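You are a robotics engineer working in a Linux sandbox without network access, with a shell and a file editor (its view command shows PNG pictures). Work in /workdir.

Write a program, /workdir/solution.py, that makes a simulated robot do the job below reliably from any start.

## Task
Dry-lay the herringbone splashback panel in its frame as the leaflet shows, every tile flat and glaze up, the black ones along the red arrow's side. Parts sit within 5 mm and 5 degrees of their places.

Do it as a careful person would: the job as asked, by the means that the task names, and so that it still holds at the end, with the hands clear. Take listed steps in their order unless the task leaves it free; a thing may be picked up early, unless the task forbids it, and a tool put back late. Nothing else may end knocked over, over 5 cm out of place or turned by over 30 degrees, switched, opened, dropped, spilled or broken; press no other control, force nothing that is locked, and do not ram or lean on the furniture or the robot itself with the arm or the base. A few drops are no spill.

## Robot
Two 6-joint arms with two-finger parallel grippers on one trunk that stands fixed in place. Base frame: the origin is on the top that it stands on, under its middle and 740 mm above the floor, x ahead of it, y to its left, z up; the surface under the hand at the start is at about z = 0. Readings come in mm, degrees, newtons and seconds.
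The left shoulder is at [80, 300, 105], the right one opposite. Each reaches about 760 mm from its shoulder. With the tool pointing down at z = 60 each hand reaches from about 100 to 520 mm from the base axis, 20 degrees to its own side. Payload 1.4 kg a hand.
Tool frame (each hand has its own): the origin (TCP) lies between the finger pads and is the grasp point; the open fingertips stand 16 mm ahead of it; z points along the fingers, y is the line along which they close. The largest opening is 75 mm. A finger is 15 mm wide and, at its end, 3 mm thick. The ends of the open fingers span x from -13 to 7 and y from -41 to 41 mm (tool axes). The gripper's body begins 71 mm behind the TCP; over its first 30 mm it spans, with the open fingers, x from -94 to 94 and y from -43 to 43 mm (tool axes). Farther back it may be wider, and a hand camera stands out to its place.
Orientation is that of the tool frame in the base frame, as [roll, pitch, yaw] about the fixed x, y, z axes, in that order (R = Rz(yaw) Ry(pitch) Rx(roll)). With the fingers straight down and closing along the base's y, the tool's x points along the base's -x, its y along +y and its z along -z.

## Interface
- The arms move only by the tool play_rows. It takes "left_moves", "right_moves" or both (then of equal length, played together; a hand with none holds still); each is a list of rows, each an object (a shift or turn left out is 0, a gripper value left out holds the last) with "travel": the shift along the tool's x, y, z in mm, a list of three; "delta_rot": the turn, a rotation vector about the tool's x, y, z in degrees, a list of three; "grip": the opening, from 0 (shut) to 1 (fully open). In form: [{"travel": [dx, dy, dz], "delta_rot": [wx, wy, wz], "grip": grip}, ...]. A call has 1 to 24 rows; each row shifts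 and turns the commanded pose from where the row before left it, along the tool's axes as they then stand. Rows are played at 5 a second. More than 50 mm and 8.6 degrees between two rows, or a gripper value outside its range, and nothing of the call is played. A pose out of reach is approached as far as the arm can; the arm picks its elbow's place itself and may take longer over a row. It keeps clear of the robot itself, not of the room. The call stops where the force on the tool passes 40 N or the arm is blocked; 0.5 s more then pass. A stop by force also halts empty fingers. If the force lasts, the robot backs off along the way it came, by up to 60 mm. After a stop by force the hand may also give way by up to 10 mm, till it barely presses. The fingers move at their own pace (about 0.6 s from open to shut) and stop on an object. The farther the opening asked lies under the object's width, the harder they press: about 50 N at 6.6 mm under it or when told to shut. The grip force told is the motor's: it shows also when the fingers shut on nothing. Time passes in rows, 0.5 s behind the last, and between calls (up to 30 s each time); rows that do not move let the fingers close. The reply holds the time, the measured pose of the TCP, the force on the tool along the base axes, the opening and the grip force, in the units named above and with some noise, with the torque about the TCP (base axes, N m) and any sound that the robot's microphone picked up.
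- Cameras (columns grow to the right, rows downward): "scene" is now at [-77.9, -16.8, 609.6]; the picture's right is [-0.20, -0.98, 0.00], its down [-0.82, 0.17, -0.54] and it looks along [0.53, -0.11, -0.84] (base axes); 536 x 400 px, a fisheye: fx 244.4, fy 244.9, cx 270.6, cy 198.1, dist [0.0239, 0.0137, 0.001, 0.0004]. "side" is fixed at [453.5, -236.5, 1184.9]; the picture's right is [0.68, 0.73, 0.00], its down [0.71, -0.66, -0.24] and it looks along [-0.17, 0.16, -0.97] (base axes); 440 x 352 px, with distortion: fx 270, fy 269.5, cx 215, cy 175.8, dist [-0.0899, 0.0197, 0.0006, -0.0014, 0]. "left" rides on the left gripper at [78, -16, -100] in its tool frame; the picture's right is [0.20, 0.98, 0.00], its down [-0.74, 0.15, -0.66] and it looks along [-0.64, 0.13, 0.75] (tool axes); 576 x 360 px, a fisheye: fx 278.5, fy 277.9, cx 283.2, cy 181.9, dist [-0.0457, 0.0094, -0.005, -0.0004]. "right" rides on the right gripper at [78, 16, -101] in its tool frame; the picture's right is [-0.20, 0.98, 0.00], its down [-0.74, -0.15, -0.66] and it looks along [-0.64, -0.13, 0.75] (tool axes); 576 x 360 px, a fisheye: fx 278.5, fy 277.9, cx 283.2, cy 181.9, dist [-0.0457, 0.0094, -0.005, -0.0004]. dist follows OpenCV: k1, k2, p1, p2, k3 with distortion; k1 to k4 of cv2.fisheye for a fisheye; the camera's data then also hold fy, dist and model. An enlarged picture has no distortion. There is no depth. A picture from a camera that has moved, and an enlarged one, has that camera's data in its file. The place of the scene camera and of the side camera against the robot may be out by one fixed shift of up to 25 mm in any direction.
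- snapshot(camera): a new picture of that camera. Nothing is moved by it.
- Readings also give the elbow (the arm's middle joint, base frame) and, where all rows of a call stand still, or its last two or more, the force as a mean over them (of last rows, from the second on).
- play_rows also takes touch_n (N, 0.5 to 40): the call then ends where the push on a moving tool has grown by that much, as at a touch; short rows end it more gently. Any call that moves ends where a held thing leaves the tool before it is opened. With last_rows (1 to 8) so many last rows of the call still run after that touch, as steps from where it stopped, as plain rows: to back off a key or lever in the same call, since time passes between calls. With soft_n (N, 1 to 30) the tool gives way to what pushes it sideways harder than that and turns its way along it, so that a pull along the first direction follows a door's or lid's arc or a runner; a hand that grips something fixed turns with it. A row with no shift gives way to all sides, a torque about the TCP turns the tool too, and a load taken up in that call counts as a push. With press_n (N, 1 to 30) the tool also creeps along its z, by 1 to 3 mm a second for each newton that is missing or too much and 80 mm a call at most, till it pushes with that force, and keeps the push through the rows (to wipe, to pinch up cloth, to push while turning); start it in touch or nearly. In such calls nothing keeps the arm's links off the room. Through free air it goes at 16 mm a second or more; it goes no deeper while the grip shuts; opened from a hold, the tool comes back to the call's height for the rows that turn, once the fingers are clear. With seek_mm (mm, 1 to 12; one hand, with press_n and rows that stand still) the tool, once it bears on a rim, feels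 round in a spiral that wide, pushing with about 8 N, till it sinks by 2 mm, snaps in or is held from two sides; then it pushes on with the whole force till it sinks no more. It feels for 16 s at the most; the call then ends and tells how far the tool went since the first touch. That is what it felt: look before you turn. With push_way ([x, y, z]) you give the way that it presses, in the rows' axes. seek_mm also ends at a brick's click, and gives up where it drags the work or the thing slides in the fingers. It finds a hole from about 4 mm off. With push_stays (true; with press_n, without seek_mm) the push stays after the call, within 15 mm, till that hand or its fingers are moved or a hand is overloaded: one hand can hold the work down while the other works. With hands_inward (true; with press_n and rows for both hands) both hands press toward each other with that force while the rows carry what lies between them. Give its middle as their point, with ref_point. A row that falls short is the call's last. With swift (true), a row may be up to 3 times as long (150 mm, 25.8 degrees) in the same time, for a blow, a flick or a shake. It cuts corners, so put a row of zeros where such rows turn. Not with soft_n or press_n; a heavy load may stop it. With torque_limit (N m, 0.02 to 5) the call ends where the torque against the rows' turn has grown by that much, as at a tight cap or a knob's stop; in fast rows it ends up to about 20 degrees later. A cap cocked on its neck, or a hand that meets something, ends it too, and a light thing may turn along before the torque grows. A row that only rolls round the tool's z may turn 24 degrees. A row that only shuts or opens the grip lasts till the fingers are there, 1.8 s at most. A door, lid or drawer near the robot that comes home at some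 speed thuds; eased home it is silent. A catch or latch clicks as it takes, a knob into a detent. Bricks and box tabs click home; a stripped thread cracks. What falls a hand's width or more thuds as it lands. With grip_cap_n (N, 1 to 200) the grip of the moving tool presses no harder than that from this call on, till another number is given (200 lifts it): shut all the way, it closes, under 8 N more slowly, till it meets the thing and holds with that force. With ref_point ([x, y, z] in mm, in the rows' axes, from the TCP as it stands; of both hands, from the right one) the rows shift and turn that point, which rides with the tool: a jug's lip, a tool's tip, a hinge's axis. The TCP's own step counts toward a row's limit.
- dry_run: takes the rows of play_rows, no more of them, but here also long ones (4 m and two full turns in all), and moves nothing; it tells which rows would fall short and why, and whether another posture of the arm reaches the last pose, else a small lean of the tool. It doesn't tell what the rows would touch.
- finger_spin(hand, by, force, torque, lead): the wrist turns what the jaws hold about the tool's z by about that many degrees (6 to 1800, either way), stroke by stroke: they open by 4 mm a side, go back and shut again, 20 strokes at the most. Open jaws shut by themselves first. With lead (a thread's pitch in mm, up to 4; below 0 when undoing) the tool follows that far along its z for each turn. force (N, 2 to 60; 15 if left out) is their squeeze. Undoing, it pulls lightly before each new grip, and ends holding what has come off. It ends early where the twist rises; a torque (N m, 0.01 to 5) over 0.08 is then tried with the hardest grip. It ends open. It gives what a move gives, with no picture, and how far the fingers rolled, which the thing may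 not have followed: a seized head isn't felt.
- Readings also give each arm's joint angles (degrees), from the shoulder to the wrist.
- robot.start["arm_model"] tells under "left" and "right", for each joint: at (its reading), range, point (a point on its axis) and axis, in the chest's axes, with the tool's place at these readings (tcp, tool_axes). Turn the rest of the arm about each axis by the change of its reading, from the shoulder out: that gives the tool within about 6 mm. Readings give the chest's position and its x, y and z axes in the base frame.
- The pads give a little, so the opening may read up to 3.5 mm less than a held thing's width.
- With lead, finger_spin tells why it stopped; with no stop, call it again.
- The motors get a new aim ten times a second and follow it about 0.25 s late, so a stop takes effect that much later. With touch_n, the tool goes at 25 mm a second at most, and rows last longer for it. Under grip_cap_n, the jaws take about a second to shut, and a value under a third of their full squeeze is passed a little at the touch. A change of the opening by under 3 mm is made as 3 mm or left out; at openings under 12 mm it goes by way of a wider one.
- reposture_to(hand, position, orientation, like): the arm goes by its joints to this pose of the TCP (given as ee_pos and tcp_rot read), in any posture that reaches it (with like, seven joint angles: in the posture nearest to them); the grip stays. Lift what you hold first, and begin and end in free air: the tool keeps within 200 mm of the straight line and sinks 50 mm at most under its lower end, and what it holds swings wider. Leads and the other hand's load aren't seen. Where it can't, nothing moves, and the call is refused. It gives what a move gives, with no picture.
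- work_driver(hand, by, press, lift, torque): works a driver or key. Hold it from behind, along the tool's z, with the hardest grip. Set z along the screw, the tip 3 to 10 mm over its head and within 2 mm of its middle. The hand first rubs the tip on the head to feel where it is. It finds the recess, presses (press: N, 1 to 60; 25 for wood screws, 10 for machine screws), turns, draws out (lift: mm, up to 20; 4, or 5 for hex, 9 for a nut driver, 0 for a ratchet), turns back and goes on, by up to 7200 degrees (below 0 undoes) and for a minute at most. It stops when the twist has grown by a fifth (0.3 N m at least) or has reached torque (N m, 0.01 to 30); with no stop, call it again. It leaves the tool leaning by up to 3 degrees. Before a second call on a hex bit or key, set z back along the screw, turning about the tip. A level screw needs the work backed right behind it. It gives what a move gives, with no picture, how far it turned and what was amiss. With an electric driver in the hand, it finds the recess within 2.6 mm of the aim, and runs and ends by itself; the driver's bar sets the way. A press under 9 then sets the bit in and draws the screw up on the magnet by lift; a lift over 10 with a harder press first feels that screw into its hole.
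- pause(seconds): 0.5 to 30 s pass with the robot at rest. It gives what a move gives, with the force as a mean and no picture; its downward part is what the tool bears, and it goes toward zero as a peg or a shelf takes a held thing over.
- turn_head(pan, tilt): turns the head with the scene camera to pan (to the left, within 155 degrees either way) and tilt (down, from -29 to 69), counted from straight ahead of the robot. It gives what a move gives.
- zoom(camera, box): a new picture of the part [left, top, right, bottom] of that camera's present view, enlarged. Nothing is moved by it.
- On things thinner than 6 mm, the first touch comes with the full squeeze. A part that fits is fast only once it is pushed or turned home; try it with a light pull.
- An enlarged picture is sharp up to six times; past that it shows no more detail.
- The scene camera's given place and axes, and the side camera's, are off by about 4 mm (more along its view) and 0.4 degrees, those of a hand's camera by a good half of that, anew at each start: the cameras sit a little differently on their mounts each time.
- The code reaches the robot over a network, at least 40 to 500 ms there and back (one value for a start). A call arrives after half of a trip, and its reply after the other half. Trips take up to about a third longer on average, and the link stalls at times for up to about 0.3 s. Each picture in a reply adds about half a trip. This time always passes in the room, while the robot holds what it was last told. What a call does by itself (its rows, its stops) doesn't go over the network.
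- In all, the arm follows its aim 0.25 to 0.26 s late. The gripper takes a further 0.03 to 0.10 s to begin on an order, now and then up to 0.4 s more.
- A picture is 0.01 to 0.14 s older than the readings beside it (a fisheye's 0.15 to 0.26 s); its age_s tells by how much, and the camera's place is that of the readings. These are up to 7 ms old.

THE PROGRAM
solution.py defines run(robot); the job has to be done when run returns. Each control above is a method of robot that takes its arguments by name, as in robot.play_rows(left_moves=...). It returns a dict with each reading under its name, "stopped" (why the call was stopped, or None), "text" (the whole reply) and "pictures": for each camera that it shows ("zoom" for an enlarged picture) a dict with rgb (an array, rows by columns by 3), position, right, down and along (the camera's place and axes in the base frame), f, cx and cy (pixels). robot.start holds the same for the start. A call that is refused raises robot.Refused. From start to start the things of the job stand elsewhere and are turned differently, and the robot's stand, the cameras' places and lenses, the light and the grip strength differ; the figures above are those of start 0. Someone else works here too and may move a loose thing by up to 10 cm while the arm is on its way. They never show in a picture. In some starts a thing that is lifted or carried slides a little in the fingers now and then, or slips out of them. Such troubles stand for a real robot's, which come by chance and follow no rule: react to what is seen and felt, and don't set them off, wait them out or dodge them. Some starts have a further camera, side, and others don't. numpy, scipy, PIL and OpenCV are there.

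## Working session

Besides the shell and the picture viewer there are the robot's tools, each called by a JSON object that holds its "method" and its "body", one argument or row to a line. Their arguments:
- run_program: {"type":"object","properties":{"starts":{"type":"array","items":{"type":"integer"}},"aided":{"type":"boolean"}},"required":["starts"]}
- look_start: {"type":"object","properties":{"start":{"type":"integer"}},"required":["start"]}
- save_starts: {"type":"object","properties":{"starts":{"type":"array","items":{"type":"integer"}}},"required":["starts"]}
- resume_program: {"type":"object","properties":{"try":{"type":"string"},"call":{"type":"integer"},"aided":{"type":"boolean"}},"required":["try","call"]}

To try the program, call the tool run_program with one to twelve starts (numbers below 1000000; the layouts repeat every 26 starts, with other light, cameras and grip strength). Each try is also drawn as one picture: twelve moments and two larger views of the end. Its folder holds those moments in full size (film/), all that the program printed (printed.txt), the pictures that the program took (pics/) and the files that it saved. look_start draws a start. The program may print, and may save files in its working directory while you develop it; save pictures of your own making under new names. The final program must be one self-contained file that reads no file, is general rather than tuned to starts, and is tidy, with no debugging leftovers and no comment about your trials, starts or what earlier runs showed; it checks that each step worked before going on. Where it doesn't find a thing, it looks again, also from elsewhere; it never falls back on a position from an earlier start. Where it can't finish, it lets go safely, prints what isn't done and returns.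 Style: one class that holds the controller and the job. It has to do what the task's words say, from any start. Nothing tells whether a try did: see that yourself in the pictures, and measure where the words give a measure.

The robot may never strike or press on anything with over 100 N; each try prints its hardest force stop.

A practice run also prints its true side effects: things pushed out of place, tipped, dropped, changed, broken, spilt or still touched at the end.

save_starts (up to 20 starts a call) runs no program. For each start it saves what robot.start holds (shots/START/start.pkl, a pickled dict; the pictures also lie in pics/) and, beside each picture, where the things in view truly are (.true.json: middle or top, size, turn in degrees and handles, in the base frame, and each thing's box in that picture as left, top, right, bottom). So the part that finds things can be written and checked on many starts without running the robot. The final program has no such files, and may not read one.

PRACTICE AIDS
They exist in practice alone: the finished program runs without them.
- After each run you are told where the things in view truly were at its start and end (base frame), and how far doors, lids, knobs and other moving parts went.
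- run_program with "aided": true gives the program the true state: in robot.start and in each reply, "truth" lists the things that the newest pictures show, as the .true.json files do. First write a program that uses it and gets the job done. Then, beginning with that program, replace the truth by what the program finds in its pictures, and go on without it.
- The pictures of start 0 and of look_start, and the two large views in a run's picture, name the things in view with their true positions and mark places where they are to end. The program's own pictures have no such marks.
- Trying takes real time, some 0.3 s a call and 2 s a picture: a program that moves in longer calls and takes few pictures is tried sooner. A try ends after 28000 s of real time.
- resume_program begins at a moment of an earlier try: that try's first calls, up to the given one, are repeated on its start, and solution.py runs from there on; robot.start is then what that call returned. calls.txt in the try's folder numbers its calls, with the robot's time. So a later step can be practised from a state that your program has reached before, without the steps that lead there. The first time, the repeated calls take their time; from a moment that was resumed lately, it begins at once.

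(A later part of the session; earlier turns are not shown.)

View /workdir/pics/ends044.png

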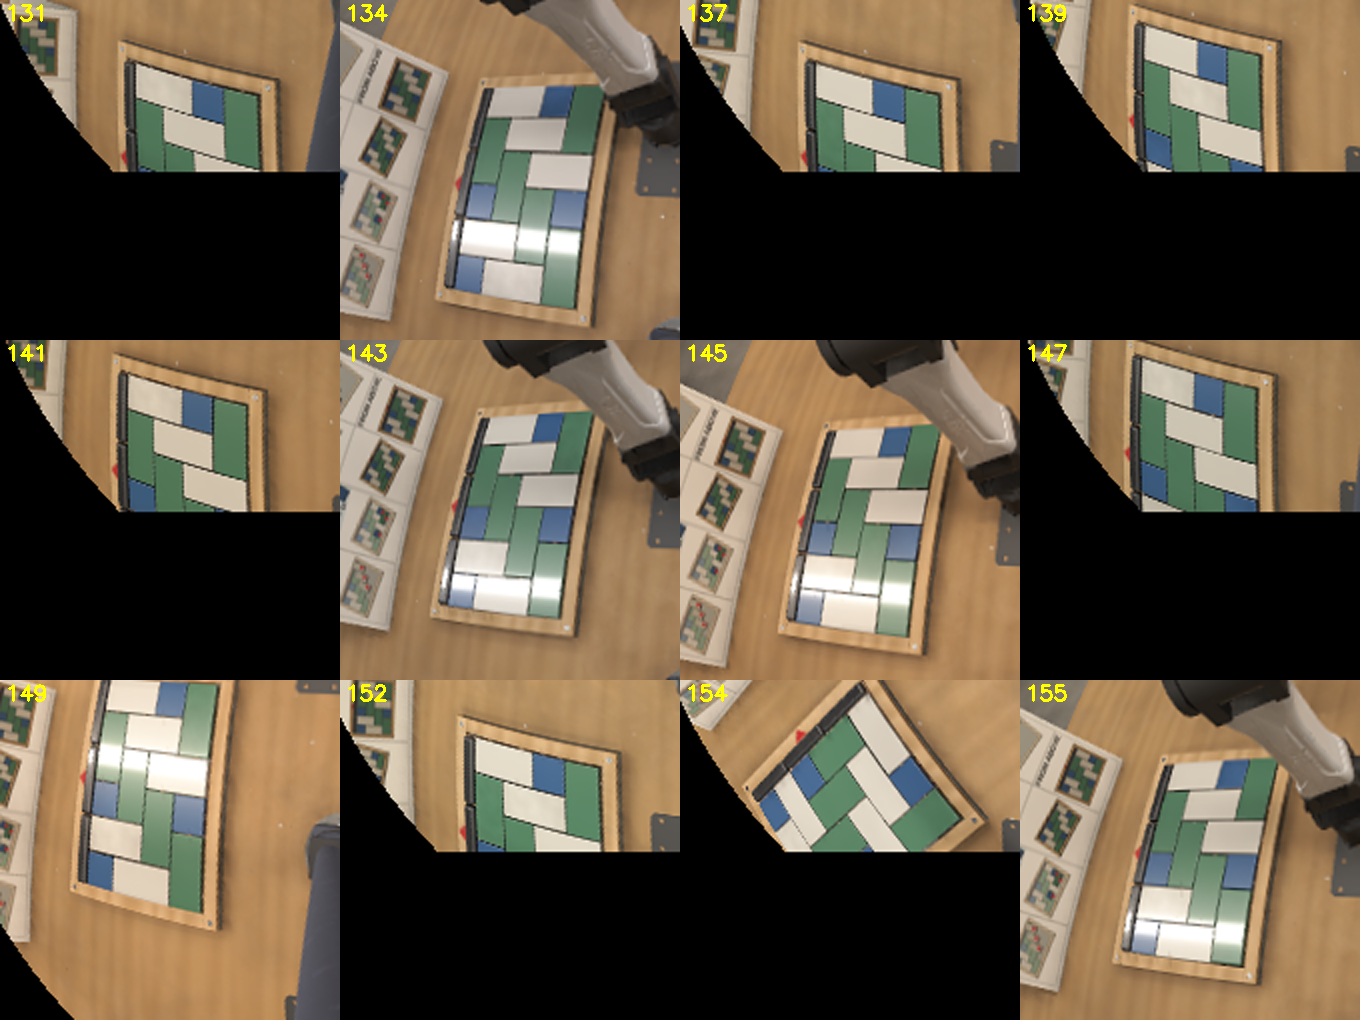

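View /workdir/pics/z.png

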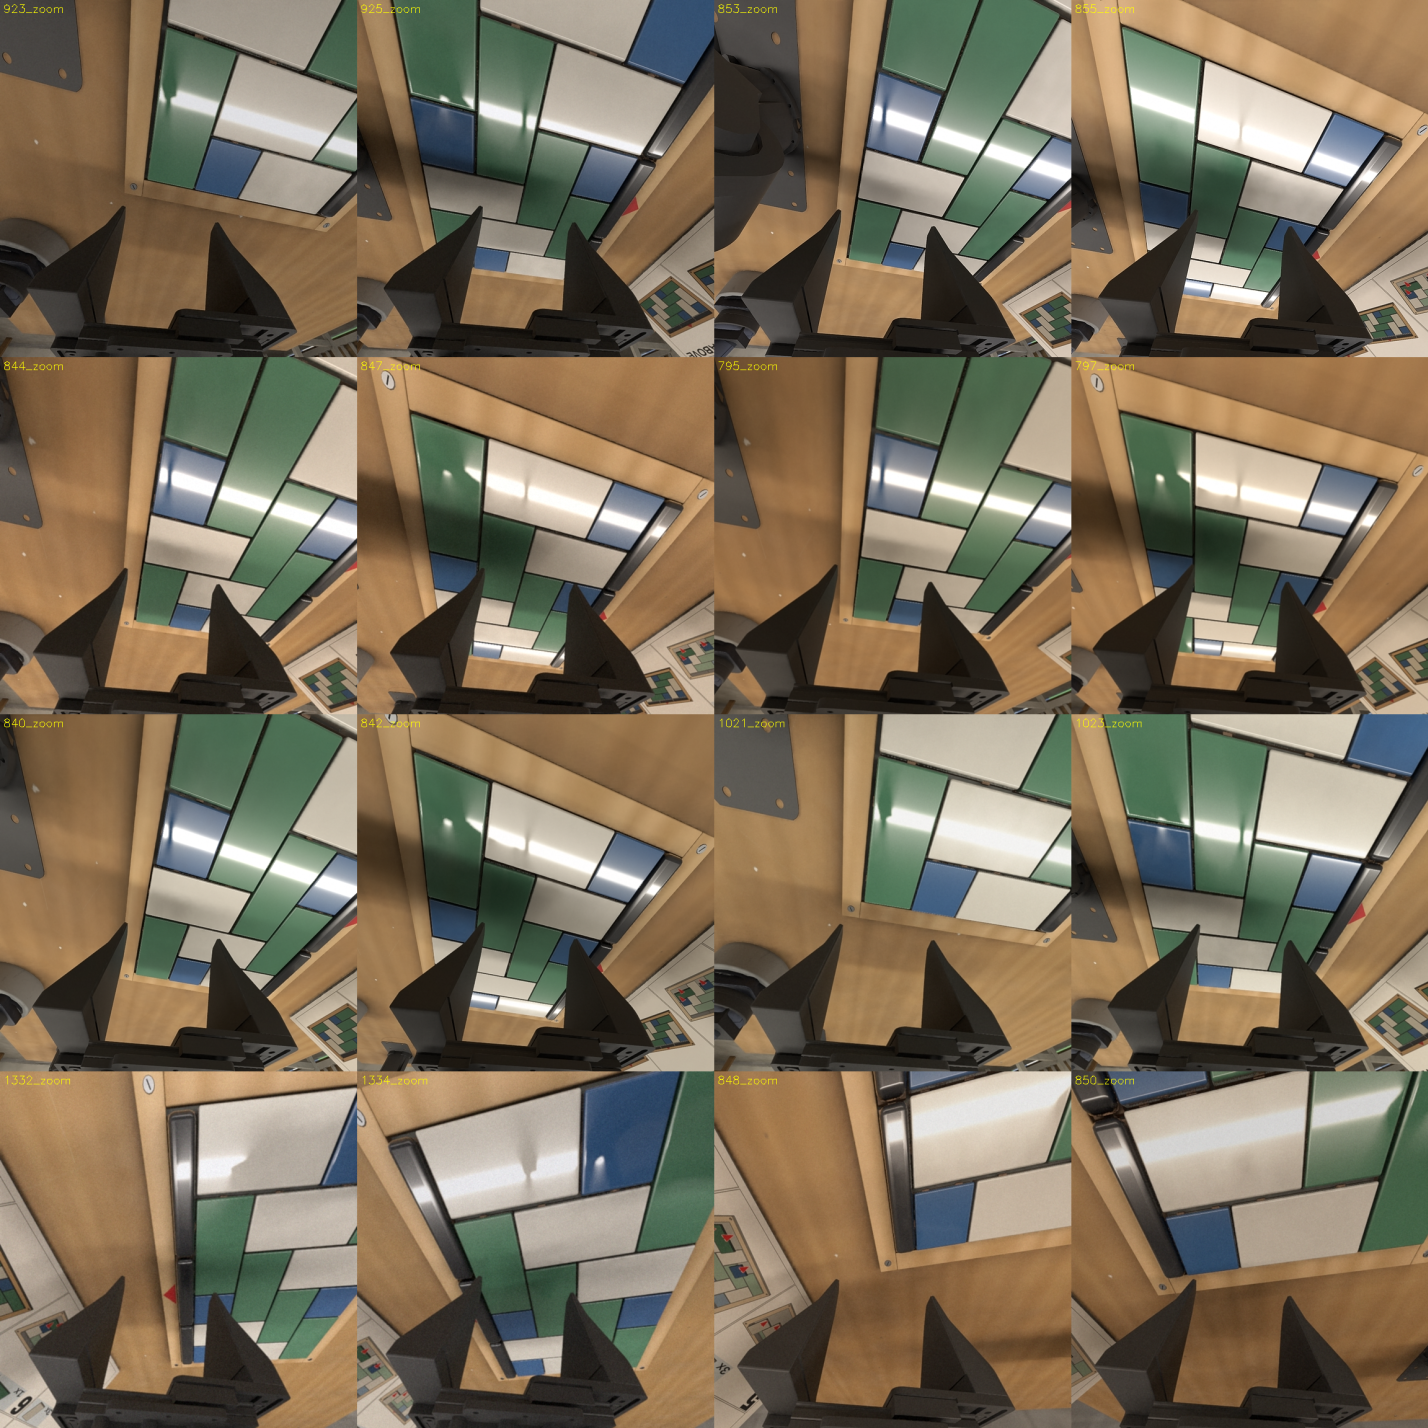

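```bash
cd /workdir && cmp solution.py runs/044_start155/solution.py && cmp solution.py runs/043_start130/solution.py && echo identical; grep -c "^class " solution.py; grep -niE "open\(|pickle|truth|debug|todo|trial|start [0-9]|run [0-9]" solution.py; grep -n "print(" solution.py; for k in "slipped" "did not get down" "not where it was" "not seen between" "cannot be gripped" "no free way" "did not get where" "panel is laid" "Not done"; do echo "$k: $(cat runs/04[34]_start*/printed.txt | grep -c "$k") in $(grep -l "$k" runs/04[34]_start*/printed.txt | wc -l) tries"; done
```

```text
identical
1
314:            load = np.zeros((0, 3)) if arm.held is None else self.footprint(arm.held, tool @ arm.hold)
851:    def footprint(tile, pose=None, margin=0.0):
855:    def frame_footprint(self):
868:            (self.footprint(tile), self.footprint(tile)[:, 2].max() + TILE[tile.kind][2]) for tile in self.tiles if tile is not but]
927:        cv2.fillConvexPoly(things, np.int32(self.cells(self.frame_footprint())[::-1]).T, 0)
950:        settled = [self.footprint(tile) for tile in self.tiles if tile.spread is PERCHED] + [self.footprint(tile) for tile in confirmed]
953:            core = self.footprint(tile, margin=-7)
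956:            if (any(gap(core, outline) < 0 for outline in [self.frame_footprint()] + settled)
957:                    or any(gap(self.footprint(tile, margin=-10), outline) < -12 for outline in self.feet())
967:            settled.append(self.footprint(tile))
969:                     if other.spread is LOOSE and gap(self.footprint(other), self.footprint(tile, margin=-7)) < 0]
984:        return min(np.linalg.norm((self.footprint(tile) - self.footprint(tile, alike))[:, :2], axis=1).max()
1016:        for outline in [self.frame_footprint()] + [outline for outline, _ in self.obstacles(but)]:
1026:        for outline, top in self.obstacles(tile) + [(self.frame_footprint(), BOARD)]:
1027:            if gap(outline, self.footprint(tile, level)) < 0:
1067:        marks = [tile.pose[:3, 3] for tile in self.tiles] + list(self.frame_footprint()) * 2
1194:        outline = self.footprint(arm.held)
1324:                and room[self.cells(self.footprint(tile, pose))].min() > 12]
1390:        outlines = [(outline, min(6.0, gap(self.footprint(tile), outline)) - 1) for outline, top in self.obstacles(tile)
1392:        to_leaflet = min(16, self.bench.to_leaflet[self.cells(self.footprint(tile))].min() - 3)
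1395:            outline = self.footprint(tile, goal)
1398:                    or not self.bench.top[self.cells(self.footprint(tile, goal, 15))].all()):
1505:        cv2.fillConvexPoly(self.bench.bare.view(np.uint8), np.int32(self.cells(self.footprint(tile, margin=10))[::-1]).T, 1)
1524:        if any(gap(self.footprint(tile, spot), outline) < 6 for outline, _ in self.obstacles(tile)):
1571:            own = self.footprint(tile, aim)
1582:        tiles = [transform(to_frame, self.footprint(other)) for other in self.tiles if other.slot is not None and other is not tile]
1673:        highest = max(transform(inverse(self.frame.pose), self.footprint(tile)), key=lambda corner: corner[2])
1694:        return self.footprint(tile)[:, 2].max() - self.floor_under(tile)
1724:        near = [tile for tile in self.tiles if tile.slot is not None and gap(self.footprint(tile), self.footprint(wanted)) < 3
1729:        tile = min(near, key=lambda tile: gap(self.footprint(tile), self.footprint(wanted)) - (tile.slot.place[1, 3] < slot.place[1, 3]))
1817:            print(f'{label}: {trouble}')
1864:        print('Not done: ' + ', '.join(undone) if undone else 'The panel is laid.')
slipped: 20 in 8 tries
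did not get down: 2 in 2 tries
not where it was: 11 in 8 tries
not seen between: 4 in 3 tries
cannot be gripped: 2 in 2 tries
no free way: 6 in 1 tries
did not get where: 1 in 1 tries
panel is laid: 24 in 24 tries
Not done: 0 in 0 tries
```

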